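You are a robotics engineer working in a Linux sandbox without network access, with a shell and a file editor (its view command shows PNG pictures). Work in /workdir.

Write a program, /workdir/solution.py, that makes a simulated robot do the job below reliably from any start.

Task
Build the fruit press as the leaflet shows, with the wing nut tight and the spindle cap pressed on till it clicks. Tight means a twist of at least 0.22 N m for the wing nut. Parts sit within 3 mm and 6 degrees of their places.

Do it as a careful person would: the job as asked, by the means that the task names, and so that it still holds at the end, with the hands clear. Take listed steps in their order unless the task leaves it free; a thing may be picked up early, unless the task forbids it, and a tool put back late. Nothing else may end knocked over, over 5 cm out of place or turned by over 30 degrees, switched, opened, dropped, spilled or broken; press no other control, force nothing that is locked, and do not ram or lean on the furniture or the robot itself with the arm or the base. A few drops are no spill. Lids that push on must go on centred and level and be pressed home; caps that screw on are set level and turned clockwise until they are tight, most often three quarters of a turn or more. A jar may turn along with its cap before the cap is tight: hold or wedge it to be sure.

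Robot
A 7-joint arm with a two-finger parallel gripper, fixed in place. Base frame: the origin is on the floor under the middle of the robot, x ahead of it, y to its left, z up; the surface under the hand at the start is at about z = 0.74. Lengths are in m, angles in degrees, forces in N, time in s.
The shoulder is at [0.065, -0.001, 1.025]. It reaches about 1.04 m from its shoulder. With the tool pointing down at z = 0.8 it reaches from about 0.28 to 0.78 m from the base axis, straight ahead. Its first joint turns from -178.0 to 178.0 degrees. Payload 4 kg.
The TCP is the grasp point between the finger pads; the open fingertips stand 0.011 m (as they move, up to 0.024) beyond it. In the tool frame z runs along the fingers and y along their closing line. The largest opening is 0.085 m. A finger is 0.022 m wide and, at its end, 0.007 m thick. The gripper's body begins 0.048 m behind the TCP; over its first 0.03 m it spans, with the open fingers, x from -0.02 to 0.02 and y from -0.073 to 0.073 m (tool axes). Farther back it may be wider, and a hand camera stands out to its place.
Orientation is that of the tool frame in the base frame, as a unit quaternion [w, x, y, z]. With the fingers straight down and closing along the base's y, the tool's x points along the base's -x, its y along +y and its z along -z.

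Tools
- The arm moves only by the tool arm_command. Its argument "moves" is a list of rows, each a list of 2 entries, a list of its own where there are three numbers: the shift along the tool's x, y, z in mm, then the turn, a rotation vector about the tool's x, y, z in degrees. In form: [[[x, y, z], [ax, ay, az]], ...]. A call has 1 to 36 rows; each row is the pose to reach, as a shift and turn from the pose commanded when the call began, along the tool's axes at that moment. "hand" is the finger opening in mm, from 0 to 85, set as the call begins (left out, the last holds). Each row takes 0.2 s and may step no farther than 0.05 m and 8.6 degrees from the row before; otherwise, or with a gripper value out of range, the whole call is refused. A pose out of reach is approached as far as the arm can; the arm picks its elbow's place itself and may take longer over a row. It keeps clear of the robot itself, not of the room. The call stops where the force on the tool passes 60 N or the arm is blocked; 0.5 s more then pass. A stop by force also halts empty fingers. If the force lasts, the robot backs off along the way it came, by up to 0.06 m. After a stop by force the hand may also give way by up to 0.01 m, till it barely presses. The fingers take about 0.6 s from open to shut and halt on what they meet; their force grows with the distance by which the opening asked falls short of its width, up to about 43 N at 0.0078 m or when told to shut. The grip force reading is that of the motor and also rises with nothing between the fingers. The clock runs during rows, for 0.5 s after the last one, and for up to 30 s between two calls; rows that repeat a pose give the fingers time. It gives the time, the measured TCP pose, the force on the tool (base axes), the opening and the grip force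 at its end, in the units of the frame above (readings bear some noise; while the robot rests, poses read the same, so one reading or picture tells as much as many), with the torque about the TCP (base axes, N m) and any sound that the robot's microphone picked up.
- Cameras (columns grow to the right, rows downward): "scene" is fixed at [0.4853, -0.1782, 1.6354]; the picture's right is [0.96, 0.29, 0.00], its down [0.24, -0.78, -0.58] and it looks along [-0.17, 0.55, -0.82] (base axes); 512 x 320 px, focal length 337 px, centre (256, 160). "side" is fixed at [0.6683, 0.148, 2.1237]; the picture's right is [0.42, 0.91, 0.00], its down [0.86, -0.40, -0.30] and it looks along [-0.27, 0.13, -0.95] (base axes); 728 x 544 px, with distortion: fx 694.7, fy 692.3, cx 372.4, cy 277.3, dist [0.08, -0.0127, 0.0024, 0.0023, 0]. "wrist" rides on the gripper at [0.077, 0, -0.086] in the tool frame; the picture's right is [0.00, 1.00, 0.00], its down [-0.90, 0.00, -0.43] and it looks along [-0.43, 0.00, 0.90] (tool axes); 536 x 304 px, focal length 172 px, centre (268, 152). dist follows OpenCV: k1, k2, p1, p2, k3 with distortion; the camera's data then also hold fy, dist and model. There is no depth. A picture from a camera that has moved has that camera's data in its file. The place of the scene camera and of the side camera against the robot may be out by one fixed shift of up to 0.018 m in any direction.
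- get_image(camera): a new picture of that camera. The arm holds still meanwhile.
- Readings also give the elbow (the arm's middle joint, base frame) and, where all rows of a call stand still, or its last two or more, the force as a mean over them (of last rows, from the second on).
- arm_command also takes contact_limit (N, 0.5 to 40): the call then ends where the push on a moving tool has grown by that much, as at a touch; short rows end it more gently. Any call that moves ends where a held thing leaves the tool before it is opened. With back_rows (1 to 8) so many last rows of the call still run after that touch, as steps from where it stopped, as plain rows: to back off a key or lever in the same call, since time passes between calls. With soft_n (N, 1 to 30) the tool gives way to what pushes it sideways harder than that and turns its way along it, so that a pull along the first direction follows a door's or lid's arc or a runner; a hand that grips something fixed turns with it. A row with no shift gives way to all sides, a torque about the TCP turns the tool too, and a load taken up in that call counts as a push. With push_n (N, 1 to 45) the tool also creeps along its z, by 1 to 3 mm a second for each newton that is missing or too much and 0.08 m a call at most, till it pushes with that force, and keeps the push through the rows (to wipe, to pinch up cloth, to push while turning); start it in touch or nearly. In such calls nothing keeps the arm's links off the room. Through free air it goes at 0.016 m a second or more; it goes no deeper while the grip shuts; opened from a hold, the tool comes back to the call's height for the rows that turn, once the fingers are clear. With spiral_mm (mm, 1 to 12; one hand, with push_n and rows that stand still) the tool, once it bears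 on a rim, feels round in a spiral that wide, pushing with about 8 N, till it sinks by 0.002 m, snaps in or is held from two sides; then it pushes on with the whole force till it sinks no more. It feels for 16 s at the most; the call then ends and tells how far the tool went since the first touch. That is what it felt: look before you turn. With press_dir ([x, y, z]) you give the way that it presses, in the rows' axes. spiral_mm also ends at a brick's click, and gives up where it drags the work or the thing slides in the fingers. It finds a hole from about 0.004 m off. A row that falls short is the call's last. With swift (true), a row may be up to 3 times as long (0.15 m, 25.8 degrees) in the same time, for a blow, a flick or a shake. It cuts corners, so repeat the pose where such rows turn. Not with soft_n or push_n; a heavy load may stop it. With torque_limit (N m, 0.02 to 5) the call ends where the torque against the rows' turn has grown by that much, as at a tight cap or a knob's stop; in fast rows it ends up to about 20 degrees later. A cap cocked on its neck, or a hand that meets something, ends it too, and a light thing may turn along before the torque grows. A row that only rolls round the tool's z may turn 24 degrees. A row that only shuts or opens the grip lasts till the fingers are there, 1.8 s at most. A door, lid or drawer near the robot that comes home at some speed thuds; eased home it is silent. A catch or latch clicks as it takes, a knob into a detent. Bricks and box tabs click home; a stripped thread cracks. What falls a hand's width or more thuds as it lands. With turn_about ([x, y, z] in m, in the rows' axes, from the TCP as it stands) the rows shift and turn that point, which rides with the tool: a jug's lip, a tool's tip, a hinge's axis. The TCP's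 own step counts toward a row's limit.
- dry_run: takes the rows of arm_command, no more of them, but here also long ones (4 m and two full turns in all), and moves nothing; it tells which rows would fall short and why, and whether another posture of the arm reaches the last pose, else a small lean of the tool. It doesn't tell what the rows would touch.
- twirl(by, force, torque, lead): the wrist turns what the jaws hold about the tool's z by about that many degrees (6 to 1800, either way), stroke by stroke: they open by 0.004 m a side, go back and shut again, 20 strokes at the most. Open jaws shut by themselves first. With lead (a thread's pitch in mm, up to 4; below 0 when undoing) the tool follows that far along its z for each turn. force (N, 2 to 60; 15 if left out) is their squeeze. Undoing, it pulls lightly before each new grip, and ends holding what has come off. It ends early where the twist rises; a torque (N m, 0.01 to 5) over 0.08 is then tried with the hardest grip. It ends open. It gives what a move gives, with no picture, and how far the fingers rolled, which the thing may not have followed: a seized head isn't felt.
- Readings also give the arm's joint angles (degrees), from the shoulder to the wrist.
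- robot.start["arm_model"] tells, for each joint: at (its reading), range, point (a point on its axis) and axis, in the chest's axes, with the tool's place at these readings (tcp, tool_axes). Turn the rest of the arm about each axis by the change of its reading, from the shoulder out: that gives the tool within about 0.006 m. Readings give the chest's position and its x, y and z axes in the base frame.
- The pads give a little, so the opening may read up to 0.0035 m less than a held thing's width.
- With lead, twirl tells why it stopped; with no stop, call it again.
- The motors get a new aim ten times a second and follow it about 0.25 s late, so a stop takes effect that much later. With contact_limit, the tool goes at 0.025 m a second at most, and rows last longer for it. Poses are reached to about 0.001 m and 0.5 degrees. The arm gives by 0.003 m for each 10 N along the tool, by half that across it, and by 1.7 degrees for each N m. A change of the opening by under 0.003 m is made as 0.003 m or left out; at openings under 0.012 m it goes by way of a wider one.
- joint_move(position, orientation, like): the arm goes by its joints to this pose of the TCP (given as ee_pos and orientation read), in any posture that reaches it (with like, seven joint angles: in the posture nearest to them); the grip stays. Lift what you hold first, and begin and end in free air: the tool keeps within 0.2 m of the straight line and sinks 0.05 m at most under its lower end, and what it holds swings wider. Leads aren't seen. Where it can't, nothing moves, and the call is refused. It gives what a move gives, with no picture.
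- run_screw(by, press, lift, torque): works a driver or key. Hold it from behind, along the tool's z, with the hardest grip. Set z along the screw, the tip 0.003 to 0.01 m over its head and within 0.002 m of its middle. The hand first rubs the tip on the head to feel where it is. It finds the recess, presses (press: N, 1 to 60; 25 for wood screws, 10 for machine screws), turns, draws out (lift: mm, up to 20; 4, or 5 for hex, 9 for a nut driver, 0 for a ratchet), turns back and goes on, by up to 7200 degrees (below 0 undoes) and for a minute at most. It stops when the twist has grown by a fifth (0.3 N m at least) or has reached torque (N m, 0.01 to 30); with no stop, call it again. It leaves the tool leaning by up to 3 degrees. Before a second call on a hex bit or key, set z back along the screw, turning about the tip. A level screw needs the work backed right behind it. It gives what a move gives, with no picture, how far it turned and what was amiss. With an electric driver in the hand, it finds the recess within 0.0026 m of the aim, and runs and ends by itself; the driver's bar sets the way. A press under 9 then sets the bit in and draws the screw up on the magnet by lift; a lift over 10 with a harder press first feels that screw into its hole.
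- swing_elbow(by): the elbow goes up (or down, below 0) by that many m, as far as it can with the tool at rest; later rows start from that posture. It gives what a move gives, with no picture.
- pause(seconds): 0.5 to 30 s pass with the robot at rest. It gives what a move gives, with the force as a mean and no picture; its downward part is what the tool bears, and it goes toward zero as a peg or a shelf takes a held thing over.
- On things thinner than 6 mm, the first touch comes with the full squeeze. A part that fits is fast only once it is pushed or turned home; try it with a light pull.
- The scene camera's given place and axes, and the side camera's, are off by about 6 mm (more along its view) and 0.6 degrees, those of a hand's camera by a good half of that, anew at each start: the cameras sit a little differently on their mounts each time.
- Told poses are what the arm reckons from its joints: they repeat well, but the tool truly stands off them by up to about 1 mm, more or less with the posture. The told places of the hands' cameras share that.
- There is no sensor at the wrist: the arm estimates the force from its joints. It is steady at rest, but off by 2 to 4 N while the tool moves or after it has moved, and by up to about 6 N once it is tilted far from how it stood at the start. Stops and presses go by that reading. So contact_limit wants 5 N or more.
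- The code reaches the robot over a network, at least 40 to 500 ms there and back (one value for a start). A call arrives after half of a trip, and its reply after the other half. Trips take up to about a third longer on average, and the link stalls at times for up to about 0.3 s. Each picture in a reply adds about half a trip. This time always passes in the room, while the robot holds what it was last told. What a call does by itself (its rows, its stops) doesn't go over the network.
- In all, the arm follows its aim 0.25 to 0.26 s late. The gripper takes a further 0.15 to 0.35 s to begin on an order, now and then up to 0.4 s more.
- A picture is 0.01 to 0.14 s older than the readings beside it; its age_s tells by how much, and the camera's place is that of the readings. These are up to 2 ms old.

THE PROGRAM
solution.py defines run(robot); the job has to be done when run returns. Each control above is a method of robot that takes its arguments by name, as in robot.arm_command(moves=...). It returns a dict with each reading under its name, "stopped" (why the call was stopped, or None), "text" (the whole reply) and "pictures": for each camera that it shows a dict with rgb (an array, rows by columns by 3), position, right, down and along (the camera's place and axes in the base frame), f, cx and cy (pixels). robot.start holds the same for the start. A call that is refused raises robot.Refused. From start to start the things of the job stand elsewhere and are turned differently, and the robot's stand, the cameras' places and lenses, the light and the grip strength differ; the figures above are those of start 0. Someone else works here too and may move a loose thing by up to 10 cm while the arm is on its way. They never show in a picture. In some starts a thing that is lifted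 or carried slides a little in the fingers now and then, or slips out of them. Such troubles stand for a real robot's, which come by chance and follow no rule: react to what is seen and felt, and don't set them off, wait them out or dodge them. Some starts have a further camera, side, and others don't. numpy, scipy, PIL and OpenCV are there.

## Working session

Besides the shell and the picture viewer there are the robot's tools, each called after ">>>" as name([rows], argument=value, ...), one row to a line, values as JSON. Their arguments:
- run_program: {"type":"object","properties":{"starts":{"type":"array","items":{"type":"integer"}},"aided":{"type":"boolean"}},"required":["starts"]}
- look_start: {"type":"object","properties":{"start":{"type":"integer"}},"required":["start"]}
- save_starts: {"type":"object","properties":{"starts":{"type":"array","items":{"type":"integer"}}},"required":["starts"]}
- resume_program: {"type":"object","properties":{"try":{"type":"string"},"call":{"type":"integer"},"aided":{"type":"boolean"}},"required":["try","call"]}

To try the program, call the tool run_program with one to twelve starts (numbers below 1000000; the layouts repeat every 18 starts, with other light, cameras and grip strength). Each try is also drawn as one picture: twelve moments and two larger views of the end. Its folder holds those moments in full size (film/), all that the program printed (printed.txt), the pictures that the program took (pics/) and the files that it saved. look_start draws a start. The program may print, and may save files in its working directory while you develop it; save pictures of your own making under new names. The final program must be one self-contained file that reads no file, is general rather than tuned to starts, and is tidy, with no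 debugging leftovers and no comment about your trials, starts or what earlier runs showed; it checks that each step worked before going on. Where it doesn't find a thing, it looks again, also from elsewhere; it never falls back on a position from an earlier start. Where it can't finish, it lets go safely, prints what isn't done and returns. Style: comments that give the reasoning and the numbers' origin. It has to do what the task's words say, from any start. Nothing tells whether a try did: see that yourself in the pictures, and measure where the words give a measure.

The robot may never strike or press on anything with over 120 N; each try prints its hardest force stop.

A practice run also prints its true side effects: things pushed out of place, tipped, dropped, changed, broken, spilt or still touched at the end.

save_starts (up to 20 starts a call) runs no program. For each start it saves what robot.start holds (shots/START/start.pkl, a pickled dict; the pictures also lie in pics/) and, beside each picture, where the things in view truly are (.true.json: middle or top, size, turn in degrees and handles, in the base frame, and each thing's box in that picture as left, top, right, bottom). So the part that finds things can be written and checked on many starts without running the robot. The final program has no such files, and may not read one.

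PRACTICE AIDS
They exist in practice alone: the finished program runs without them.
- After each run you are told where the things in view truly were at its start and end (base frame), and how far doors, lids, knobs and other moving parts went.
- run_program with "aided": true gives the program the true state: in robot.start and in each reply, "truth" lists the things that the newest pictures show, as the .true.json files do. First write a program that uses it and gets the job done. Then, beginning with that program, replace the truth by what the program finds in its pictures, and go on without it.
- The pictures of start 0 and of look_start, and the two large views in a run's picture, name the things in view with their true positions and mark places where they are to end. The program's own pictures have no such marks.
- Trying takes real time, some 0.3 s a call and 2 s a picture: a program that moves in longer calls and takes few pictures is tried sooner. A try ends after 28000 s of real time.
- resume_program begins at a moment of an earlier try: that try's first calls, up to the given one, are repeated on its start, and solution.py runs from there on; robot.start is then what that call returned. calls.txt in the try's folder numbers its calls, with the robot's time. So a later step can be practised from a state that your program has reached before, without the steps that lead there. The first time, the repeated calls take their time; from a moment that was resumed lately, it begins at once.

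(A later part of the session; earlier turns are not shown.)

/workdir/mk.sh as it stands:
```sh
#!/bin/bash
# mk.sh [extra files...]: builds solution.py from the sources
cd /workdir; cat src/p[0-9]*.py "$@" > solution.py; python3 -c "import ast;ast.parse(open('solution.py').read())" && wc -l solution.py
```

```bash
cd /workdir; cat src/p6_*.py; cat dev/hook.py; cat dev/sh.sh; ./mk.sh dev/hook.py
```

```text
# ------------------------------------------------------------------------------- choosing grips

class Hold(NamedTuple):
    """A way to grip a part."""
    tool: np.ndarray   # the hand's pose in the part's frame
    width: float
    opening: float
    cost: float


def hold_at(width, tip, pitch, heading=0, wider=0.024, cost=0.0):
    """The grip in which the middle of the fingertips' end comes to lie at tip."""
    return Hold(hand_at(tip, heading, pitch) @ shift(z=-fingertip(width)), width, width + wider, cost)


def axial_holds(width, low, pitches, cost=0.0):
    """Grips across a part's axis, with the pads' lowest corner at the height low."""
    return [hold_at(width, (0.014 * sin, 0, low + 0.011 * abs(sin)), p, cost=cost * abs(p))
            for p, sin in zip(pitches, np.sin(np.radians(pitches)))]


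def stave_holds():
    """The staves stand under 6 mm apart on the inside, so the pads keep to their outer 7 mm.
    The steep pitches, with the hand outside the basket, suit a stave that lies on the bench."""
    return [hold_at(0.022, (0.011 * np.cos(np.radians(p)) - 0.002 + max(0, 0.0002 * p), 0, 0.081),
                    p * side, 90 - 90 * side, wider=0.014, cost=0.06 * abs(p))
            for side in (1, -1) for p in (-65, -55, -45, -24, -18, -14, -10, -5, 0, 5, 10, 14, 18, 24)]


def hoop_holds():
    """The hoop is wider than the hand opens, so it is taken by its wall."""
    pitches = (-28, -20, -10, 0, 10, 20, 28)
    return [hold_at(0.016, (0.008 * sin, y, 0.004 + 0.011 * abs(sin)), p, wider=0.02, cost=0.01 * abs(p))
            for y in (-0.0605, 0.0605) for p, sin in zip(pitches, np.sin(np.radians(pitches)))]


def pinches(width, *points, heading=0):
    """Grips from all round a closing line through each point.  Where there is no room for the
    middle of the pads, their end or a corner has to do."""
    pads = [(0, 0.009, 0), (0, 0.004, 1),
            (0.007, 0.004, 1.5), (-0.007, 0.004, 1.5), (0.008, 0.0025, 2.5), (-0.008, 0.0025, 2.5)]
    opening = min(width + 0.012, 0.085)
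    return [Hold(hand_at(point, heading, pitch) @ shift(side, 0, depth - fingertip(width)), width, opening, cost)
            for point in points for pitch in range(-180, 180, 10) for side, depth, cost in pads]


def on_axis(*heights):
    return [height * Z for height in heights]


def either_end(name):
    return UPRIGHT, about(middle_of(name), UPSIDE_DOWN)


ANY_WAY, BOTH_WAYS = np.arange(0, 360, 15), (0, 180)


class Part(NamedTuple):
    low: float                     # the height of its underside in the press
    holds: list                    # grips that suit its place there
    pinches: list                  # grips to stand it up again after a fall
    turns: tuple = ANY_WAY         # turns about its axis that leave it looking the same
    flips: tuple = (UPRIGHT,)      # the same for turning it over
    seated: tuple = ANY_WAY        # the turns that it may have in the press
    entry: float = SPINDLE_TOP     # the height at which it meets what it goes into or over
    driven: float = 0.0            # the last stretch, which it has to be screwed or pressed down
    release: float = 0.012         # how much the fingers open to let go in the press


# In the leaflet's order.  The spindle stands far out of the disc and plate, so the hand takes
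# them aslant, beside it.
PARTS = {
    "disc": Part(0.042, axial_holds(0.024, 0.006, (38, 45), 0.1), pinches(0.024, *on_axis(0.015))),
    "stave": Part(SLOT_FLOOR, stave_holds(),
                  pinches(0.022, *on_axis(0.085, 0.068, 0.048))
                  + pinches(0.010, *on_axis(0.085, 0.068, 0.048), heading=90),
                  BOTH_WAYS, either_end("stave"), (0,), SLOT_MOUTH, release=0.002),
    "hoop": Part(0.124, hoop_holds(), pinches(0.016, (0, 0.0605, 0.012), (0, -0.0605, 0.012)),
                 entry=BASKET_TOP, release=0.008),
    "plate": Part(0.066, axial_holds(0.024, 0.062, (30, 38, 45), 0.05), pinches(0.024, *on_axis(0.072, 0.05))),
    "block": Part(0.151, axial_holds(0.032, 0.003, (-20, -10, -5, 0, 5, 10, 20), 0.03),
                  pinches(0.032, (0, 0, 0.01), (0.028, 0, 0.01), (-0.028, 0, 0.01))
                  + pinches(0.080, (0, 0, 0.01), heading=90),
                  BOTH_WAYS, either_end("block"), BOTH_WAYS),
    "collar": Part(0.171, axial_holds(0.032, 0.002, (-10, 0, 10, 20), 0.05), pinches(0.032, *on_axis(0.005)),
                   flips=either_end("collar")),
    "nut": Part(0.181, axial_holds(0.024, 0.0025, (0,)),
                pinches(0.024, *on_axis(0.008)) + pinches(0.058, *on_axis(0.018), heading=90)
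                + pinches(0.007, (0.022, 0, 0.017), (-0.022, 0, 0.017)),
                BOTH_WAYS, driven=0.010),
    "cap": Part(0.205, axial_holds(0.021, 0.0025, (-10, 0, 10, 20), 0.05), pinches(0.021, *on_axis(0.008)),
                driven=0.0015),
}


class Place(NamedTuple):
    """Where a part is to be put."""
    host: Thing                  # the stand or a rack; None for the bare bench
    seat: np.ndarray             # the part's pose in the host's frame
    guided: float = 0.0          # how far it goes into or over the host
    release: float = 0.012
    cost: float = 0.0
    tipped: np.ndarray = UPRIGHT   # how it stands on an edge, against its seat, when it is let go

    @property
    def pose(self):
        return self.seat if self.host is None else self.host.pose @ self.seat


class Plan(NamedTuple):
    cost: float
    hold: Hold = None
    same: np.ndarray = None   # which of its like-looking poses the part is taken to be in
    place: Place = None
    taking: float = np.inf    # the grip's share of the cost


AWKWARD, HOPELESS = 10, 40   # costs: 0 is comfortable; at 10 the hand brushes something or the arm falls short
HOVER = 0.01                 # how far over what takes it a part is held for a last look
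RIM_OPENING = 0.016          # puts one finger in the middle of the stand's gutter


def strain(arm, T, guided, rise):
    """The cost of the arm's posture, for coming down to T from rise above it.  Over the last
    stretch, guided long, the part cannot lean."""
    def lean(P):
        return norm(turn_between(P, arm.in_reach(P)))

    slant, heel = 180 - tilt_of(T), abs(np.degrees(np.arcsin(T[2, 1].clip(-1, 1))))
    if slant > 80 or heel > 50:
        return HOPELESS
    _, bend, roll, least_bend = arm.posture(T)
    cost = 0.08 * max(0, slant - 45) + 0.05 * heel + 0.5 * max(0, abs(roll) - ROLL + 10)
    # A straight wrist swings wildly, and so does one near the base.
    cost += 0.3 * max(0, 25 - bend) + max(0, 12 - bend) + 0.4 * max(0, 15 - least_bend)
    cost += 40 * max(0, 0.28 - norm((T[:3, 3] - WRIST_TO_TCP * T[:3, 2] - arm.shoulder)[:2]))
    if cost > HOPELESS:
        return cost
    return cost + 4 * lean(T) + 1.5 * lean(raised(T, guided)) + 0.02 * lean(raised(T, rise))


def crowding(arm, T, gaps, solids, rise, own=()):
    """The cost of the lack of room for the hand on that way, with the fingers at either of the
    gaps.  At the last gap they must also pass the solids own."""
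    if carry(T, np.vstack(hand_skin(gaps[0])))[:, 2].min() < BENCH - 0.001:
        return HOPELESS
    path = [arm.in_reach(backed(T, z)) for z in ticks(0, rise, 0.02)]
    ends, rest = (np.vstack([carry(P, points) for P in path]) for points in hand_skin(*gaps))
    cost = (np.interp(clearance(ends, solids, 0.008), (-0.003, -0.001, 0, 0.008), (40, 10, 1.5, 0))
            + np.interp(clearance(rest, solids), (-0.003, 0.002, 0.005, 0.02), (60, 10, 2, 0)))
    if own and cost < HOPELESS:
        passing = np.vstack([carry(P, points) for P in path for points in hand_skin(gaps[-1])])
        cost += HOPELESS * ramp(-clearance(passing, own, 0.001), 0, 0.002)
    return cost


class Planner:
    """Chooses how to take a part so that the same grip also suits where it goes."""

    def __init__(self, bench):
        self.bench, self.arm = bench, bench.arm
        self.failed = []   # poses of the hand in which a grip went wrong, or which it did not get to

    def misgiving(self, T):
        return 4 * sum(apart(T, P) < 0.012 and norm(turn_between(T, P)) < 14 for P in self.failed)

    def takings(self, part, hold, solids):
        """The ways to take a part with that hold."""
        kind, own = PARTS[part.name], placed(part.shape, part.pose)
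        if part.on is self.bench.stand:   # there is little room in the press
            hold = hold._replace(opening=hold.width + kind.release + 0.002)
        for same in (flip @ spin(Z, a) for flip in kind.flips for a in kind.turns):
            T = part.pose @ same @ hold.tool
            cost = hold.cost + strain(self.arm, T, 0.016 if part.on else 0.002, 0.06)
            if cost < HOPELESS:
                cost += crowding(self.arm, T, (hold.width, hold.opening), solids, 0.06, own) + self.misgiving(T)
            yield Plan(cost, hold, same)

    def placing(self, name, hold, place, solids, limit=HOPELESS):
        """The cost of putting a part there with that hold; exact only if it is under limit."""
        T, rise = place.pose @ place.tipped @ hold.tool, max(0.04, place.guided + 0.02)
        cost = place.cost + strain(self.arm, T, place.guided, rise)
        if cost < limit:
            # The spindle must not stand between the camera and the part when that is aimed.
            hover = raised(place.pose @ place.tipped, place.guided + HOVER)
            unseen = hidden(carry(hover, skin_of(name, 0.02)), carry(hover @ hold.tool, CAMERA), solids)
            cost += 8 * ramp(unseen.mean(), 0.1, 0.6)
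            cost += crowding(self.arm, T, (hold.width + place.release,), solids, rise) + self.misgiving(T)
        return cost

    def cheapest(self, part, holds, places):
        """The best plan to bring a part to one of the places."""
        best, solids, known = Plan(HOPELESS), self.bench.solids(part), {}
        takings = [plan for hold in holds for plan in self.takings(part, hold, solids)]
        for cost, hold, same, *_ in sorted(takings, key=first):
            if cost >= best.cost:
                break
            begin = self.arm.posture(part.pose @ same @ hold.tool).roll
            for place in (p for p in places if cost + p.cost < best.cost):
                key = id(hold), id(place)
                if key not in known:
                    known[key] = (self.placing(part.name, hold, place, solids, best.cost - cost),
                                  self.arm.posture(place.pose @ hold.tool).roll)
                more, end = known[key]
                # Of equally good ways, take the one with the least rolling of the wrist.
                rolling = abs(begin - end) / 400 + abs(begin - self.arm.roll) / 1000
                best = min(best, Plan(cost + more + rolling, hold, same, place, cost), key=first)
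        return best

    def seats(self, name, seat):
        kind = PARTS[name]
        guided = kind.entry - kind.low - kind.driven
        return [Place(self.bench.stand, raised(seat, kind.driven) @ spin(Z, a), guided, kind.release)
                for a in kind.seated]

    def stooping(self, name, T, solids):
        """The cost of standing up a part that lies on its side at T: the hand leans half way
        toward its top to take it, and as far the other way to put it down."""
        hands = [hand_at(carry(P, skin_of(name)[:, 2].max() * Z) + 0.03 * Z, bearing(-side * P[:3, 2]), 45 * side)
                 for P in (T @ flip for flip in PARTS[name].flips) for side in (1, -1)]
        return min(strain(self.arm, hand, 0, 0.06) + crowding(self.arm, hand, (0.05,), solids, 0.04) for hand in hands)

    def rests(self, part):
        """Places to put a part down: a stave in a free pocket, and any part on the open bench."""
        name, relief, solids, places = part.name, self.bench.relief(part), self.bench.solids(part), []
        for host, seat in self.bench.sockets(part) if name == "stave" else ():
            top = carry(host.pose @ seat, STAVE * Z)
            if host.name == "rack":   # far pockets are hard to take from again
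                cost = 3 * norm(top - part.middle) + 40 * max(0, norm(top[:2]) - 0.65)
                places += [Place(host, seat @ spin(Z, a), RACK_TOP - RACK_FLOOR, cost=cost) for a in BOTH_WAYS]
        skin = skin_of(name)
        spots = np.array([r * toward(a) + BENCH * Z for r in ticks(0.42, 0.62, 0.02) for a in range(0, 100, 3)])
        room = relief.room[relief.index(spots)] - norm((skin - middle_of(name))[:, :2], axis=1).max()
        costs = np.interp(room, (0.005, 0.02, 0.08), (HOPELESS, 3, 0)) + 3 * norm(spots - part.middle, axis=1)
        lies = [lie @ spin(Z, a) for lie in LIES[name] for a in PARTS[name].turns
                if a == 0 or a % 90 == 0 and abs(lie[2, 2]) < 0.5]
        # An upright part may be let go a little tipped, as it then falls onto its foot.
        turns = [spin(axis, a) for axis in (X, Y) for a in (20, -20)]
        tips = [about(skin[carry(turn, skin)[:, 2].argmin()], turn) for turn in turns]
        for _ in range(3):
            spot, cost = spots[costs.argmin()], costs.min()
            costs[norm(spots - spot, axis=1) < 0.07] = HOPELESS
            for seat in (shift(*spot) @ spin(Z, bearing(spot) + a) @ lie for lie in lies for a in range(0, 360, 30)):
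                # Each quarter turn takes one more grip, and promises less the longer the part has been worked on.
                quarters = round(tilt_of(seat) / 90)
                more = quarters * (10.5 + part.attempts)
                more += self.stooping(name, seat, solids) if quarters == 1 else 3 * quarters
                places.append(Place(None, seat, cost=cost + more))
                places += [Place(None, seat, cost=cost + 4, tipped=tip) for tip in tips if not quarters]
        return sorted(places, key=lambda place: place.cost)

    def choose(self, part, seat):
        """A plan that brings a part to its seat or, if no grip will do that, to where one does.
        With no seat, it is only put down somewhere."""
        kind, solids = PARTS[part.name], self.bench.solids(part)
        if seat is None:
            return self.cheapest(part, kind.holds + ([] if part.on else kind.pinches), self.rests(part))
        seats = self.seats(part.name, seat)
        plan = self.cheapest(part, kind.holds, seats)
        if plan.cost > AWKWARD:
            least = min(self.placing(part.name, hold, place, solids) for hold in kind.holds for place in seats)
            if plan.cost > least + AWKWARD:
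                detour = self.cheapest(part, kind.pinches + kind.holds, self.rests(part))
                if detour.cost + least + 4 < plan.cost or not plan.hold:
                    return detour
        return plan

    def aside(self, part):
        """Where to put the part that is in the hand."""
        hold, solids = Hold(inv(part.local), self.arm.gap, self.arm.gap, 0), self.bench.solids()
        return min(self.rests(part), key=lambda place: self.placing(part.name, hold, place, solids))

    def passes(self, part, shifts):
        """Whether a part can be shifted like that without coming against anything."""
        skin, solids = part.skin(0.005), self.bench.solids(part)
        return clearance(np.vstack([skin + s for s in shifts]), solids, 0.001) > min(0, clearance(skin, solids)) - 0.001

    def way_out(self, part):
        """The level shift that brings a fallen part out from under things, so that it can rise."""
        for offset in (reach * toward(a) for reach in ticks(0, 0.12, 0.02) for a in range(0, 360, 30)):
            out = [s * offset + 0.003 * Z for s in ticks(0, 1, 0.125)]
            if self.passes(part, out + [offset + z * Z for z in ticks(0.003, 0.06, 0.006)]):
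                return 1.2 * offset
        return np.zeros(3)

    def pushing(self, part):
        """How to push a part that lies cramped into the open, with the back of a shut finger: the
        cost, the hand's pose behind the part, and the level shift."""
        solids, relief, middle = self.bench.solids(part), self.bench.relief(part), part.middle
        skin, best = part.skin() - middle, (HOPELESS, None, None)
        if middle[2] + skin[:, 2].min() > BENCH + 0.005 or relief.room[relief.index(middle)] > 0.05:
            return best
        for angle in range(0, 360, 20):
            way, side = toward(angle), toward(angle + 90)
            room = relief.room[relief.index(middle + 0.08 * way)]
            path = np.outer(ticks(0.008, 0.08, 0.008), way)
            if room < 0.03 or not any(self.passes(part, path + swerve * side) for swerve in (0, -0.006, 0.006)):
                continue
            for aside, turn, pitch in grid(ticks(-0.014, 0.014, 0.007), (90, -90), ticks(-45, 45, 15)):
                # A push beside the middle turns the part more than it moves it.
                cost = 4 * ramp(room, 0.08, 0.03) + 250 * abs(aside) + 0.02 * abs(pitch)
                behind = (skin[abs(skin @ side - aside) < 0.016] @ way).min() - 0.018
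                height = BENCH + 0.003 + 0.011 * np.sin(np.radians(abs(pitch)))
                tip = np.r_[(middle + aside * side + behind * way)[:2], height]
                T = hand_at(tip, angle + turn, pitch) @ shift(z=-fingertip(0))
                for P in (T, shift(*0.05 * way) @ T, shift(*0.09 * way) @ T):
                    if cost < best[0]:
                        cost += (strain(self.arm, P, 0, 0.04) + crowding(self.arm, P, (0,), solids, 0.04)) / 2
                best = min(best, (cost, T, 0.09 * way), key=first)
        return best

    def drawing(self, length):
        """How to draw the stand that much nearer, and not up against other things: the cost, the
        hand's pose on its rim, and the level shift."""
        stand, solids, plans = self.bench.stand, self.bench.solids(), []
        relief, wall = self.bench.relief(stand), stand.shape[0]
        for angle, turn in grid(ticks(-45, 45, 15), (90, -90)):
            way = -toward(self.arm.azimuth(stand.pose) + angle)
            offset = length / np.cos(np.radians(angle)) * way
            tip = carry(stand.pose, (wall.high[2] - 0.009) * Z) + (wall.radius + wall.bore) / 2 * way
            T = hand_at(tip, bearing(way) + turn) @ shift(z=-fingertip(0))
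            room = relief.room[relief.index(stand.pose[:3, 3] + offset)] - wall.radius
            cost = 200 * norm(offset) + 20 * ramp(room, 0.04, 0) + strain(self.arm, T, 0.01, 0.04)
            plans.append((cost + crowding(self.arm, T, (RIM_OPENING,), solids, 0.04), T, offset))
        return min(plans, key=first)

    def share_out(self, staves):
        """A stave for each slot.  Far staves need a leaning hand, which not all slots allow."""
        holds, solids = PARTS["stave"].holds, self.bench.solids()
        places = [self.seats("stave", slot)[0] for slot in SLOTS]
        takes = np.array([[min(plan.cost for plan in self.takings(stave, hold, others)) for hold in holds]
                          for stave in staves for others in [self.bench.solids(stave)]])
        puts = np.array([[self.placing("stave", hold, place, solids) for hold in holds] for place in places])
        ways = np.array([[apart(place.pose, stave.pose) for stave in staves] for place in places])
        return [staves[k] for k in linear_sum_assignment((puts[:, None] + takes).min(2) + 3 * ways)[1]]




# ---- practice logging (not part of the final program)
import pickle as _pickle, time as _time, traceback as _tb
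np.set_printoptions(suppress=True, linewidth=220, precision=4)
_S = {"n": 0, "t": 0.0, "truth": None, "rec": [], "depth": 0}
def say(*a):
    with open("log.txt", "a") as f: print("%3d %5.1f" % (_S["n"], _S["t"]), *a, file=f)
def _mm(v): return np.round(1000 * np.asarray(v), 1).tolist()
def _d(A, B): return _mm((inv(A) @ B)[:3, 3]), np.round(turn_between(A, B), 1).tolist()
class _Robot:
    def __init__(s, r): s.r, s.start, s.Refused = r, r.start, r.Refused
    def __getattr__(s, name):
        def call(**kw):
            out = getattr(s.r, name)(**kw); _S["n"] += 1; _S["t"] = out.get("t", _S["t"]); _S["reply"] = out
            if name == "get_image": _S["truth"] = out.get("truth")
            return out
        return call
def _true(name, near):
    t = _S["truth"]
    if not t: return None
    t = t["things"] if isinstance(t, dict) else t
    t = [x for x in t if x["name"].split()[-1] == name]
    if not t: return None
    x = min(t, key=lambda x: norm(np.array(x["centre"]) - near))
    return x["centre"], x["yaw"], x["tilt"], x["foot_top_z"]
def _wrap(cls, name, after):
    if not hasattr(cls, name): return
    old = getattr(cls, name)
    def new(self, *a, **k):
        before = after(self, None, *a, first=True, **k)
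        out = old(self, *a, **k)
        after(self, out, *a, first=False, before=before, **k)
        return out
    setattr(cls, name, new)
_read = Arm.read
def _read2(self, reply):
    _read(self, reply); self.reply = reply
Arm.read = _read2
_send = Arm.send
def _send2(self, poses, opening=None, **limits):
    try: return _send(self, poses, opening, **limits)
    finally:
        r = self.reply; extra = [l[:60] for l in r["text"].split("\n") if l.split(":")[0] not in ("t","ee_pos","orientation","ft_force","ft_torque","finger_gap","grasp_force","joint angles","elbow","chest position","chest axes","joints allow a turn about the tool's z of","mean force")]
        st, b, ro, _ = self.posture(self.pose)
        say("   send", len(poses), opening, limits or "", r["ee_pos"], "err", _mm((self.pose - poses[-1])[:3, 3]), round(norm(turn_between(self.pose, poses[-1])), 1), "F", r["ft_force"], "Tz", r["ft_torque"][2], "gap", r["finger_gap"],
            "d%.3f j6 %.0f/%.0f j7 %.0f/%.0f j3 %.0f" % (st, b, r["joint angles"][5], ro, self.roll, r["joint angles"][2]), extra or "")
Arm.send = _send2
_look = Arm.look
def _look2(self):
    v = _look(self); v.n = _S["n"]; b = _S.get("bench")
    _S["rec"].append(dict(n=v.n, tool=v.tool, gap=v.gap, mount=self.mount, truth=_S["truth"],
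        things=[(t.name, t.pose, b.things.index(t.on) if t.on in b.things else None, t is b.held) for t in b.things]))
    _pickle.dump(_S["rec"], open("rec.pkl", "wb"))
    return v
Arm.look = _look2
_fit = fit
def fit(views, shape, T, *a, **k):
    P, share = _fit(views, shape, T, *a, **k); _S["share"] = round(float(share), 2); return P, share
_settle = settle
def settle(*a, **k):
    P, score = _settle(*a, **k); _S["share"] = (_S["share"], round(float(score), 2)); return P, score
def _centre(thing, T): return carry(T, (0, 0, max(s.high[2] for s in thing.shape) / 2))
def _follow(self, out, thing, view, *a, first, before=None, **k):
    if first: return thing.pose
    say(" follow", thing.name, out, "share", _S["share"], _d(before, thing.pose), np.round(_centre(thing, thing.pose), 4), _true(thing.name, _centre(thing, thing.pose)) or "")
_wrap(Bench, "follow", _follow)
def _held(self, out, view, *a, first, before=None, **k):
    p = self.bench.held
    if first: return p.local
    c = _centre(p, view.tool @ p.local)
    say(" held", p.name, _S["share"], _d(before, p.local), np.round(c, 4), round(tilt_of(view.tool @ p.local), 1), _true(p.name, c) or "")
_wrap(Builder, "follow_held", _held)
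def _pitch(hold): return np.degrees(np.arctan2(-hold.tool[2, 0], -hold.tool[2, 2]))
def _choose(self, out, part, *a, first, before=None, **k):
    if first: return _time.process_time()
    if not out.hold: return say("PLAN", part.name, "none")
    T = part.pose @ out.same @ out.hold.tool
    say("PLAN", part.name, "cost %.1f/%.1f pitch %.0f w %.0f slant %.0f" % (out.cost, out.taking, _pitch(out.hold), 1000 * out.hold.width, 180 - tilt_of(T)), np.round(part.middle, 3),
        "->", out.place.host.name if out.place.host else "bench", np.round(out.place.pose[:3, 3], 3), "tilt %.0f" % tilt_of(out.place.pose @ out.place.tipped), "%.1fs" % (_time.process_time() - before))
_wrap(Planner, "choose", _choose)
def _again(self, out, thing, *a, first, before=None, **k):
    say("FIND", thing.name, "..." if first else "FOUND", np.round(thing.middle, 4), round(tilt_of(thing.pose)), "" if first else (thing.on.name if thing.on else None, _true(thing.name, thing.middle)))
_wrap(Bench, "find_part", _again)
_wrap(Bench, "find_host", _again)
def _guesses(self, out, part, views, near, reach, *a, first, before=None, **k):
    if first: return _time.process_time()
    say(" guesses", reach, [v.n for v in views], np.round(near, 3), [(round(float(s), 2), np.round(carry(T, middle_of(part.name)), 3).tolist(), round(tilt_of(T)), h.name if h else None) for s, T, h in out[:2]], "%.0fs" % (_time.process_time() - before))
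_wrap(Bench, "guesses", _guesses)
_init = Stuck.__init__
def _init2(self, *a):
    say("TROUBLE", type(self).__name__, *a); _init(self, *a)
Stuck.__init__ = _init2
def _lower(self, out, part, place, first, before=None):
    if not first: say(" lowered", part.name, "short %.1f" % (1000 * (part.pose - place.pose @ place.tipped)[2, 3]))
_wrap(Builder, "lower", _lower)
def _out(self, out, part, first, before=None):
    if not first and out.any(): say("WAYOUT", out)
_wrap(Planner, "way_out", _out)
def _seated(self, out, part, *a, first, before=None, **k):
    if not first and part.on is self.bench.stand and _S.get(id(part)) is not part.local:
        _S[id(part)] = part.local; say("SEATED" if out else "UNSEATED", part.name, _d(a[0], part.local))
_wrap(Builder, "is_seated", _seated)
def _dragging(self, out, part, first, before=None):
    if first: return _time.process_time()
    say("DRAGPLAN", part.name, round(out[0], 1), "" if out[1] is None else (round(180 - tilt_of(out[1])), out[1][:3, 3], out[2]), "%.1fs" % (_time.process_time() - before))
_wrap(Planner, "pushing", _dragging)
_wrap(Builder, "push", lambda self, out, part, *a, first, before=None: first and say("DRAG", part.name))
_wrap(Builder, "uncover", lambda self, out, part, *a, first, before=None: first and say("UNCOVER", part.name))
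def _survey(self, out, first, before=None):
    if first: _S["bench"] = self
    else: say("SURVEY", np.round(self.arm.mount * [1e3, 1e3, 1e3, 1, 1, 1], 2), [(t.name, np.round(t.pose[:2, 3], 3).tolist()) for t in self.things if t.name != "stave"])
_wrap(Bench, "survey", _survey)
_run = run
def run(robot):
    try: _run(_Robot(robot)); print("t %.0f" % _S["t"])
    except Exception: say(_tb.format_exc()); print(_tb.format_exc()[-600:])
    say("END")
_unw = Arm.unwind
def _unw2(self):
    say("UNWIND", self.bend, round(self.short, 3)); _unw(self); say("UNWOUND", self.reply["joint angles"], self.gap)
Arm.unwind = _unw2
#!/bin/bash
# sh.sh run [pattern] [from] [to]: very compact log
awk -v a=${3:-0} -v b=${4:-99999} '$1>=a && $1<=b' /workdir/runs/$1/log.txt | grep -E "${2:-DROP|PLAN|TROUBLE|FOUND|WAYOUT|UNSEATED|RESULT|DRAG|UNCOVER|Error|File}" | grep -v "Slipped dropped" | sed -E "s/^ *([0-9]+) +[0-9.]+/\1/; s/ d0\.[0-9]+ j6.*j3 -?[0-9]+//; s/\{'contact_limit': ([0-9.]+)\}/CL\1/; s/, / /g; s/None/-/g; s/\b0\././g; s/ +/ /g; s/array//g; s/FIND //; s/(guesses[^(]*\([^)]*\)).*/\1/" | cut -c1-${W:-150}
2304 solution.py
```

>>> run_program(starts=[9006])

```text
start 9006: the program ran to its end; ended at 783 s after 359 calls; force stops 0; side effects: none; picture: runs/056_start9006/film.png
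truly, at the start (base frame, m): press stand middle [0.329, 0.562, 0.847], turned -122.0 degrees; drain disc middle [0.147, 0.473, 0.752], turned -73.0 degrees; pressing plate middle [0.717, 0.301, 0.782], turned 105.0 degrees; basket hoop middle [0.052, 0.759, 0.748], turned 79.0 degrees; pressing block middle [0.489, 0.422, 0.75], turned -123.0 degrees; thrust collar middle [0.36, 0.21, 0.745], turned -136.0 degrees; oak stave middle [0.216, 0.702, 0.793], turned -43.0 degrees; oak stave middle [0.582, 0.344, 0.793], turned -57.0 degrees; oak stave middle [0.126, 0.605, 0.793], turned -43.0 degrees; oak stave middle [0.471, 0.272, 0.793], turned -57.0 degrees; oak stave middle [0.619, 0.368, 0.793], turned -57.0 degrees; oak stave middle [0.156, 0.637, 0.793], turned -43.0 degrees; oak stave middle [0.508, 0.296, 0.793], turned -57.0 degrees; oak stave middle [0.066, 0.54, 0.793], turned -43.0 degrees; oak stave middle [0.186, 0.669, 0.793], turned -43.0 degrees; oak stave middle [0.545, 0.32, 0.793], turned -57.0 degrees
truly, at the end (base frame, m): press stand middle [0.329, 0.562, 0.847], turned -122.0 degrees; drain disc middle [0.34, 0.555, 0.794], turned -61.0 degrees; pressing plate middle [0.34, 0.555, 0.848], turned 124.0 degrees; basket hoop middle [0.339, 0.556, 0.872], turned 47.0 degrees; pressing block middle [0.34, 0.555, 0.901], turned -122.0 degrees; thrust collar middle [0.339, 0.555, 0.916], turned -100.0 degrees; oak stave middle [0.371, 0.604, 0.829], turned 148.0 degrees; oak stave middle [0.398, 0.553, 0.829], turned -92.0 degrees; oak stave middle [0.291, 0.586, 0.829], turned -122.0 degrees; oak stave middle [0.337, 0.496, 0.829], turned -2.0 degrees; oak stave middle [0.391, 0.582, 0.829], turned -63.0 degrees; oak stave middle [0.313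, 0.606, 0.829], turned 28.0 degrees; oak stave middle [0.367, 0.503, 0.829], turned -153.0 degrees; oak stave middle [0.288, 0.528, 0.829], turned -62.0 degrees; oak stave middle [0.342, 0.613, 0.829], turned -2.0 degrees; oak stave middle [0.389, 0.524, 0.829], turned -122.0 degrees
The fruit press is built.
t 783
```

```bash
cd /workdir; cat dev/resume.py; cat dev/cfg.py | cut -c1-300; head -c 1200 dev/states.py; echo; cat dev/mkjam.py; cat dev/jam.py | cut -c1-300; cat dev/lib.py; cat dev/t64.py
```

```text
# ---- practice: resume from an earlier state and let parts fall again and again
import random as _random
_D = {"left": 0, "res": []}
def _drop_in(arm, part, r):
    old = arm.send
    def send(rows, opening=None, **k):
        del arm.send
        rows = [P for A, B in zip([arm.aim] + rows, rows) for P in straight(A, B, 0.02)]
        d = [norm((P - _S["bench"].stand.pose)[:2, 3]) for P in rows]
        n = r.choice([k + 1 for k in range(len(rows) - 1) if _NEAR[0] < d[k] < _NEAR[1]] or [max(1, len(rows) // 2)])
        old(rows[:n]); old([rows[n - 1]] * 2, arm.gap + 0.012); say("DROP", part.name, np.round(part.middle, 3), "row", n, len(rows))
        raise Slipped("dropped")
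    arm.send = send
class _Over(Exception): pass
_lower0 = Builder.lower
def _lower_drop(self, part, place):
    if place.host is self.bench.stand and part is _D["part"]:
        if _D["n0"]: say("RESULT ok", part.name, _S["n"] - _D["n0"]); _D["res"].append(part.name + "+"); _D["n0"] = 0
        if _D["left"] > 0:
            _D["left"] -= 1; _D["n0"] = _S["n"]; part.attempts, part.finds = 0, []
            _drop_in(self.arm, part, _D["r"])
    return _lower0(self, part, place)
Builder.lower = _lower_drop
_look3 = Arm.look
def _look4(self):
    if _S["n"] > _CAP: raise _Over
    return _look3(self)
Arm.look = _look4
def _resumed(robot):
    s = min(_STATES, key=lambda s: norm(s["tool"][:3, 3] - robot.start["ee_pos"]))
    robot.start = dict(robot.start); robot.start.setdefault("arm_model", s["model"]); robot.start.setdefault("chest position", s["chest"])
    B = Builder(robot); b = _S["bench"] = B.bench; B.arm.mount = s["mount"]; _D["r"] = _random.Random(_SEED + int(s["tool"][0, 3] * 1e6))
    b.things = [Thing(t[0], t[1]) for t in s["things"]]
    for t, x in zip(b.things, s["things"]):
        if x[2] is not None: t.put(x[1], b.things[x[2]])
    b.stand = b.named("stand")[0]; b.ground = np.vstack([carry(t[1], skin_of(t[0], 0.02)) for t in s["first"]])
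    if s.get('lost'): b.named(s['lost'])[0].lost = True
    try:
        for name, kind in PARTS.items():
            if name == "stave":
                on = [next((t for t in b.named(name) if t.on is b.stand and apart(t.local, slot) < 0.005), None) for slot in SLOTS]
                free = [t for t in b.named(name) if t not in on]
                jobs = [(t or free.pop(int(np.argmin([apart(f.pose, b.stand.pose) for f in free]))), slot) for t, slot in zip(on, SLOTS)]
            else: jobs = [(b.named(name)[0], shift(z=kind.low))]
            for part, seat in jobs:
                B.jobs.append((part, seat))
                if part.on is b.stand: part.local = seat @ spin(Z, bearing(part.local[:3, 0]) * (name != "stave"))
                if B.is_seated(part, seat): continue
                if name not in _DROPS: return
                _D.update(part=part, left=_DROPS[name], n0=0)
                try: B.catch_up()
                except Stuck as e:
                    say("RESULT FAILED", name, _S["n"] - _D["n0"], e); _D["res"].append(name + "-"); B.leave(); b.knocks = 0; B.jobs.pop()
                    if part.lost: b.things.remove(part)
                    if name not in ("stave", "collar"): return
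    except _Over: say("RESULT CAPPED")
    finally: print(*_D["res"])
def _run(robot): _resumed(robot)

_DROPS, _SEED, _CAP, _NEAR = {"collar": 2, "nut": 0, "cap": 2}, 11, 480, (0.025, 0.05)

_STATES = _pickle.loads(__import__("base64").b64decode("gASVJgABAAAAAABdlCh9lCiMBHRvb2yUjBZudW1weS5fY29yZS5tdWx0aWFycmF5lIwMX3JlY29uc3RydWN0lJOUjAVudW1weZSMB25kYXJyYXmUk5RLAIWUQwFilIeUUpQoSwFLBEsEhpRoBowFZHR5cGWUk5SMAmY4lImIh5RSlChLA4wBPJROTk5K/////0r/////SwB0lGKJQ4A5Vg77pgruPzaiA86fC9a/ZGyfMDfKVL+DwMqhRbbbP9Lvakd+C9a/UxOVaJoK7r8oa+tWjI5xPx04Z0Rpb9w/vNdIyZzaZb+MRVoVWGJtv4OQ4Avr/++/E/JBz2bV7z8AAAAAAAAAAAAAAAAAAAAAAAAAAAAAAAAAAAAAAADwP5R0lGKMBnRoaW5nc5RdlCgojAVzdGFuZJRoBWgISwCFlGgKh5RSlChLAUsESwSGlGgSiUOAur+nojmE5D/54b+iuI7oP+9qkjFL6VY/7fh1T8W22z/8U8RBu47ov/vJD1I4hOQ/ky+XykINTj9niR1KX2vcP6yJtuvjQym/So6A/mQ3W79MQUsR/f/vP/qysvO5q+c/AAAAAAAAAAAAAAAAAAAAAAAAAAAAAAAAAAAAAAAA8D+UdJRiTol0lCiMB2xlYWZsZXSUaAVoCEsAhZRoCoeUUpQoSwFLBEsEhpRoEolDgBr8rRT6p+k/BVq94fgf478AAAAAAAAAALRCMvU2K+Q/BVq94fgf4z8a/K0U+qfpPwAAAAAAAAAAYjB5PhsG4z8AAAAAAAAAAAAAAAAAAAAAAAAAAAAA8D+uR+F6FK7nPwAAAAAAAAAAAAAAAAAAAAAAAAAAAAAAAAAAAAAAAPA/lHSUYk6JdJQojARob29wlGgFaAhLAIWUaAqHlFKUKEsBSwRLBIaUaBKJQ4AAAAAAAADwPwAAAAAAAAAAAAAAAAAAAADZDJPtIhyxPwAAAAAAAAAAAAAAAAAA8D8AAAAAAAAAACjZws9R7uQ/AAAAAAAAAAAAAAAAAAAAAAAAAAAAAPA/rkfhehSu5z8AAAAAAAAAAAAAAAAAAAAAAAAAAAAAAAAAAAAAAADwP5R0lGJOiXSUKIwEcmFja5RoBWgISwCFlGgKh5RSlChLAUsESwSGlGgSiUO
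import pickle,base64
st=pickle.load(open('/workdir/shots/%d/start.pkl'%(8012%18),'rb')); R={r['n']:r for r in pickle.load(open('/workdir/runs/047_start8012/rec.pkl','rb'))}
s=dict(things=R[155]['things'],mount=R[155]['mount'],model=st['arm_model'],chest=st['chest position'],first=next(x for x in R.values() if len(x['things'])>20)['things'])
open('jam.py','w').write('''
_s = _pickle.loads(__import__("base64").b64decode("%s"))
def _run(robot):
    s = _s
    robot.start = dict(robot.start); robot.start.setdefault("arm_model", s["model"]); robot.start.setdefault("chest position", s["chest"])
    B = Builder(robot); b = _S["bench"] = B.bench; B.arm.mount = s["mount"]
    b.things = [Thing(t[0], t[1]) for t in s["things"]]
    for t, x in zip(b.things, s["things"]):
        if x[2] is not None: t.put(x[1], b.things[x[2]])
    b.stand = b.named("stand")[0]; b.ground = np.vstack([carry(t[1], skin_of(t[0], 0.02)) for t in s["first"]])
    part = next(t for t in b.named("stave") if t.on is None)
    B.jobs.append((part, min(SLOTS, key=lambda S: norm((b.stand.pose @ S)[:2, 3] - (0.431, 0.584)))))
    # the grip of call 157
    T = hand_at((0, 0, 0), 0); post = Arm.posture
    Arm.posture = lambda self, T: post(self, T)._replace(least_bend=90)
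    pose, B.arm.roll = B.arm.roll, -56
    plan = B.planner.choose(part, B.jobs[0][1]); Arm.posture = post; B.arm.roll = pose
    part.put(B.arm.pose @ inv(plan.hold.tool), on=B.arm); B.arm.holding = B.arm.gap; B.arm.short = 0.039
    B.planner.failed.append(plan.place.pose @ plan.hold.tool)
    try: B.catch_up(); print("ok")
    except Stuck as e: print(e); B.leave()
'''%base64.b64encode(pickle.dumps(s)).decode())

_s = _pickle.loads(__import__("base64").b64decode("gASVEh8AAAAAAAB9lCiMBnRoaW5nc5RdlCgojAVzdGFuZJSMFm51bXB5Ll9jb3JlLm11bHRpYXJyYXmUjAxfcmVjb25zdHJ1Y3SUk5SMBW51bXB5lIwHbmRhcnJheZSTlEsAhZRDAWKUh5RSlChLAUsESwSGlGgHjAVkdHlwZZSTlIwCZjiUiYiHlFKUKEsDjAE8lE5OTkr/////Sv////9LAHSUYolDgCeiUokUKOY/2piT3rIW5z+0t
def _run(robot):
    s = _s
    robot.start = dict(robot.start); robot.start.setdefault("arm_model", s["model"]); robot.start.setdefault("chest position", s["chest"])
    B = Builder(robot); b = _S["bench"] = B.bench; B.arm.mount = s["mount"]
    b.things = [Thing(t[0], t[1]) for t in s["things"]]
    for t, x in zip(b.things, s["things"]):
        if x[2] is not None: t.put(x[1], b.things[x[2]])
    b.stand = b.named("stand")[0]; b.ground = np.vstack([carry(t[1], skin_of(t[0], 0.02)) for t in s["first"]])
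    part = next(t for t in b.named("stave") if t.on is None)
    B.jobs.append((part, min(SLOTS, key=lambda S: norm((b.stand.pose @ S)[:2, 3] - (0.431, 0.584)))))
    # the grip of call 157
    T = hand_at((0, 0, 0), 0); post = Arm.posture
    Arm.posture = lambda self, T: post(self, T)._replace(least_bend=90)
    pose, B.arm.roll = B.arm.roll, -56
    plan = B.planner.choose(part, B.jobs[0][1]); Arm.posture = post; B.arm.roll = pose
    part.put(B.arm.pose @ inv(plan.hold.tool), on=B.arm); B.arm.holding = B.arm.gap; B.arm.short = 0.039
    B.planner.failed.append(plan.place.pose @ plan.hold.tool)
    try: B.catch_up(); print("ok")
    except Stuck as e: print(e); B.leave()
import sys,glob,json,time,pickle,os
import numpy as np, cv2
for f in sorted(glob.glob(os.environ.get('SRC','/workdir/src')+'/p[0-9]*.py')): exec(compile(open(f).read(),f,'exec'),globals())
np.set_printoptions(suppress=True,linewidth=200,precision=4)
CAM_IN_TOOL=None
def loadview(f,mount=np.zeros(6),gap=0.085):
    p=json.load(open(f[:-4]+'.json')); p['rgb']=cv2.imread(f)[...,::-1].copy()
    C=shift(*p['position']); C[:3,:3]=Rotation.from_matrix(np.array([p['right'],p['down'],p['along']]).T).as_matrix()
    M=shift(0.077,0,-0.086); a=np.radians(25.6); M[:3,:3]=np.array([[0,1,0],[-np.cos(a),0,-np.sin(a)],[-np.sin(a),0,np.cos(a)]]).T
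    v=View(p,C@inv(M),gap,mount); v.name=f; return v
def truth(k):
    out={}
    for cam in('side','scene','wrist'):
        for t in json.load(open('/workdir/shots/%d/pics/000_%s.true.json'%(k%18,cam)))['things']:
            n={'press stand':'stand','drain disc':'disc','pressing plate':'plate','basket hoop':'hoop','pressing block':'block','thrust collar':'collar','oak stave':'stave'}[t['name']]
            T=shift(t['centre'][0],t['centre'][1],t['foot_top_z'][0])@spin(Z,t['yaw']+(90 if n=='stave' else 0))
            if n=='stand': T=T@shift(0,0.013,0)
            if not any(apart(T,o)<0.005 for o in out.setdefault(n,[])): out[n].append(T)
    return out
def draw(v,P,k=4,pad=12,col=(0,255,0),gamma=0.8,P2=None):
    uv=v.project(P); x0,y0=np.maximum(uv.min(0)-pad,0).astype(int); x1,y1=(uv.max(0)+pad).astype(int)
    im=cv2.resize((255*(v.rgb[y0:y1,x0:x1,::-1]/255.)**gamma).astype(np.uint8),None,fx=k,fy=k,interpolation=cv2.INTER_CUBIC)
    for u,w in (uv-[x0,y0]+.5)*k-.5: cv2.circle(im,(int(round(u)),int(round(w))),1,col,-1)
    if P2 is not None:
        for u,w in (v.project(P2)-[x0,y0]+.5)*k-.5: cv2.circle(im,(int(round(u)),int(round(w))),1,(255,0,0),-1)
    return im
def drawfit(v,shape,T,around=(),size=400,text=''):
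    P=v.edges(placed(shape,T),list(around))[0]
    if len(P)<2: return np.zeros((size,size,3),np.uint8)
    uv=v.project(P); k=size/((uv.max(0)-uv.min(0)).max()+24)
    im=draw(v,P,k); cv2.putText(im,text,(2,14),0,0.5,(255,255,0),1); return im
def sheet(ims,cols,size=400,name='a'):
    out=[]
    for im in ims:
        s=size/max(im.shape[:2])
        if abs(s-1)>0.02: im=cv2.resize(im,None,fx=s,fy=s,interpolation=cv2.INTER_AREA if s<1 else cv2.INTER_CUBIC)
        o=np.zeros((size,size,3),np.uint8); im=im[:size,:size]; o[:im.shape[0],:im.shape[1]]=im; out.append(o)
    while len(out)%cols: out.append(np.zeros_like(out[0]))
    cv2.imwrite('/workdir/v/%s.png'%name,np.vstack([np.hstack(out[i:i+cols]) for i in range(0,len(out),cols)]))
def wrist(run): return sorted(glob.glob('/workdir/runs/%s/pics/*_wrist.png'%run),key=lambda f:int(os.path.basename(f).split('_')[0]))
def recs(run): return {r['n']:r for r in pickle.load(open('/workdir/runs/%s/rec.pkl'%run,'rb'))}
def replay(run,n,R=None):
    R=R or recs(run); r=R[n]; f=wrist(run)[-len(R):][list(R).index(n)]
    p=json.load(open(f[:-4]+'.json')); p['rgb']=cv2.imread(f)[...,::-1].copy()
    later=[x['mount'] for x in R.values() if x['mount'].any()]
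    v=View(p,r['tool'],r['gap'],later[0] if later else r['mount']); v.name=f; v.truth=r['truth']
    b=Bench(fakearm(run,v)); b.things=[Thing(t[0],t[1]) for t in r['things']]
    for t,x in zip(b.things,r['things']):
        if x[2] is not None: t.put(x[1],b.things[x[2]])
        if x[3]: t.put(x[1],b.arm)
        if t.name=='stand': b.stand=t
    b.ground=np.vstack([carry(t[1],skin_of(t[0],0.02)) for t in next(x for x in R.values() if len(x['things'])>20)['things']]) if any(len(x['things'])>20 for x in R.values()) else b.ground
    return v,b
def fakearm(run,v=None):
    class R: Refused=Exception
    k=int(str(run).split('start')[-1])%18
    r=R(); r.start=pickle.load(open('/workdir/shots/%d/start.pkl'%k,'rb')); a=Arm(r)
    if v is not None: a.pose=a.aim=v.tool; a.gap=v.gap; a.roll=a.posture(v.tool)[2]
    return a
def overlay(v,b,k=2,box=None,gamma=0.8):
    S=b.solids()+(placed(b.held.shape,v.tool@b.held.local) if b.held else [])
    im=cv2.resize((255*(v.rgb[...,::-1]/255.)**gamma).astype(np.uint8),None,fx=k,fy=k,interpolation=cv2.INTER_CUBIC)
    for t in b.things:
        sh=placed(t.shape,v.tool@t.local if t is b.held else t.pose)
        P=v.edges(sh,S)[0]
        for u,w in (v.project(P)+.5)*k-.5: cv2.circle(im,(int(round(u)),int(round(w))),1 if k>2 else 0,(255,255,0) if t is b.held else (0,255,0),-1)
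    if box: im=im[box[1]*k:box[3]*k,box[0]*k:box[2]*k]
    return im
def save(ims,cols,name='a'):
    ims=list(ims)
    while len(ims)%cols: ims.append(np.zeros_like(ims[0]))
    cv2.imwrite('/workdir/v/%s.png'%name,np.vstack([np.hstack(ims[i:i+cols]) for i in range(0,len(ims),cols)]))
# offline: does the planner bring a fallen part home without looping?
from lib import *
rng=np.random.default_rng(int(sys.argv[1])); names=sys.argv[2].split(','); N=int(sys.argv[3])
runs=sorted(os.path.basename(r) for r in glob.glob('/workdir/runs/04[01]_start*'))
def pitch(h): return np.degrees(np.arctan2(-h.tool[2,0],-h.tool[2,2]))
def sim(b,part,seat):
    P=Planner(b); out=[]; part.attempts=2
    for k in range(7):
        t0=time.process_time(); part.attempts+=1
        pl=P.choose(part,seat)
        if pl.taking>AWKWARD and part.on is None:
            c,T,off=P.pushing(part)
            if c<min(pl.taking,2*AWKWARD): part.put(shift(*off)@part.pose); out.append('push'); part.attempts+=1; continue
        if not pl.hold: out.append('NONE'); break
        out.append('%s%.0f(%.0f/%.0f %.0fs)'%(pl.place.host.name if pl.place.host else 'bench',tilt_of(pl.place.pose),pl.cost,pl.taking,time.process_time()-t0))
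        part.put(pl.place.pose,pl.place.host)
        if pl.place.host is b.stand: break
    else: out.append('LOOP')
    return out
for i in range(N):
    run=rng.choice(runs); R=recs(run); name=names[i%len(names)]
    ns=[n for n in R if any(t[3] and t[0]==name for t in R[n]['things'])]
    v,b=replay(run,int(rng.choice(ns)),R); part=b.held
    seat=min(SLOTS,key=lambda s:apart(b.stand.pose@s,part.pose)) if name=='stave' else shift(z=PARTS[name].low)
    S=b.solids(); rel=b.relief()
    while True:
        xy=b.stand.pose[:3,3]+rng.uniform(0.12,0.28)*toward(rng.uniform(0,360))
        lies=LIES[name] if name=='stave' else LIES[name][-1:]
        lie=lies[0 if name=='stave' and rng.random()<0.8 else rng.integers(len(lies))]
        T=shift(*xy)@spin(Z,rng.uniform(0,360))@lie
        if clearance(carry(T,skin_of(name,0.004))+0.002*Z,S)>0.001 and rel.taken[rel.index(carry(T,middle_of(name)))]==0: break
    part.put(T); print(run[4:],name,np.round(part.middle[:2],2),round(tilt_of(T)),*sim(b,part,seat),flush=True)
```

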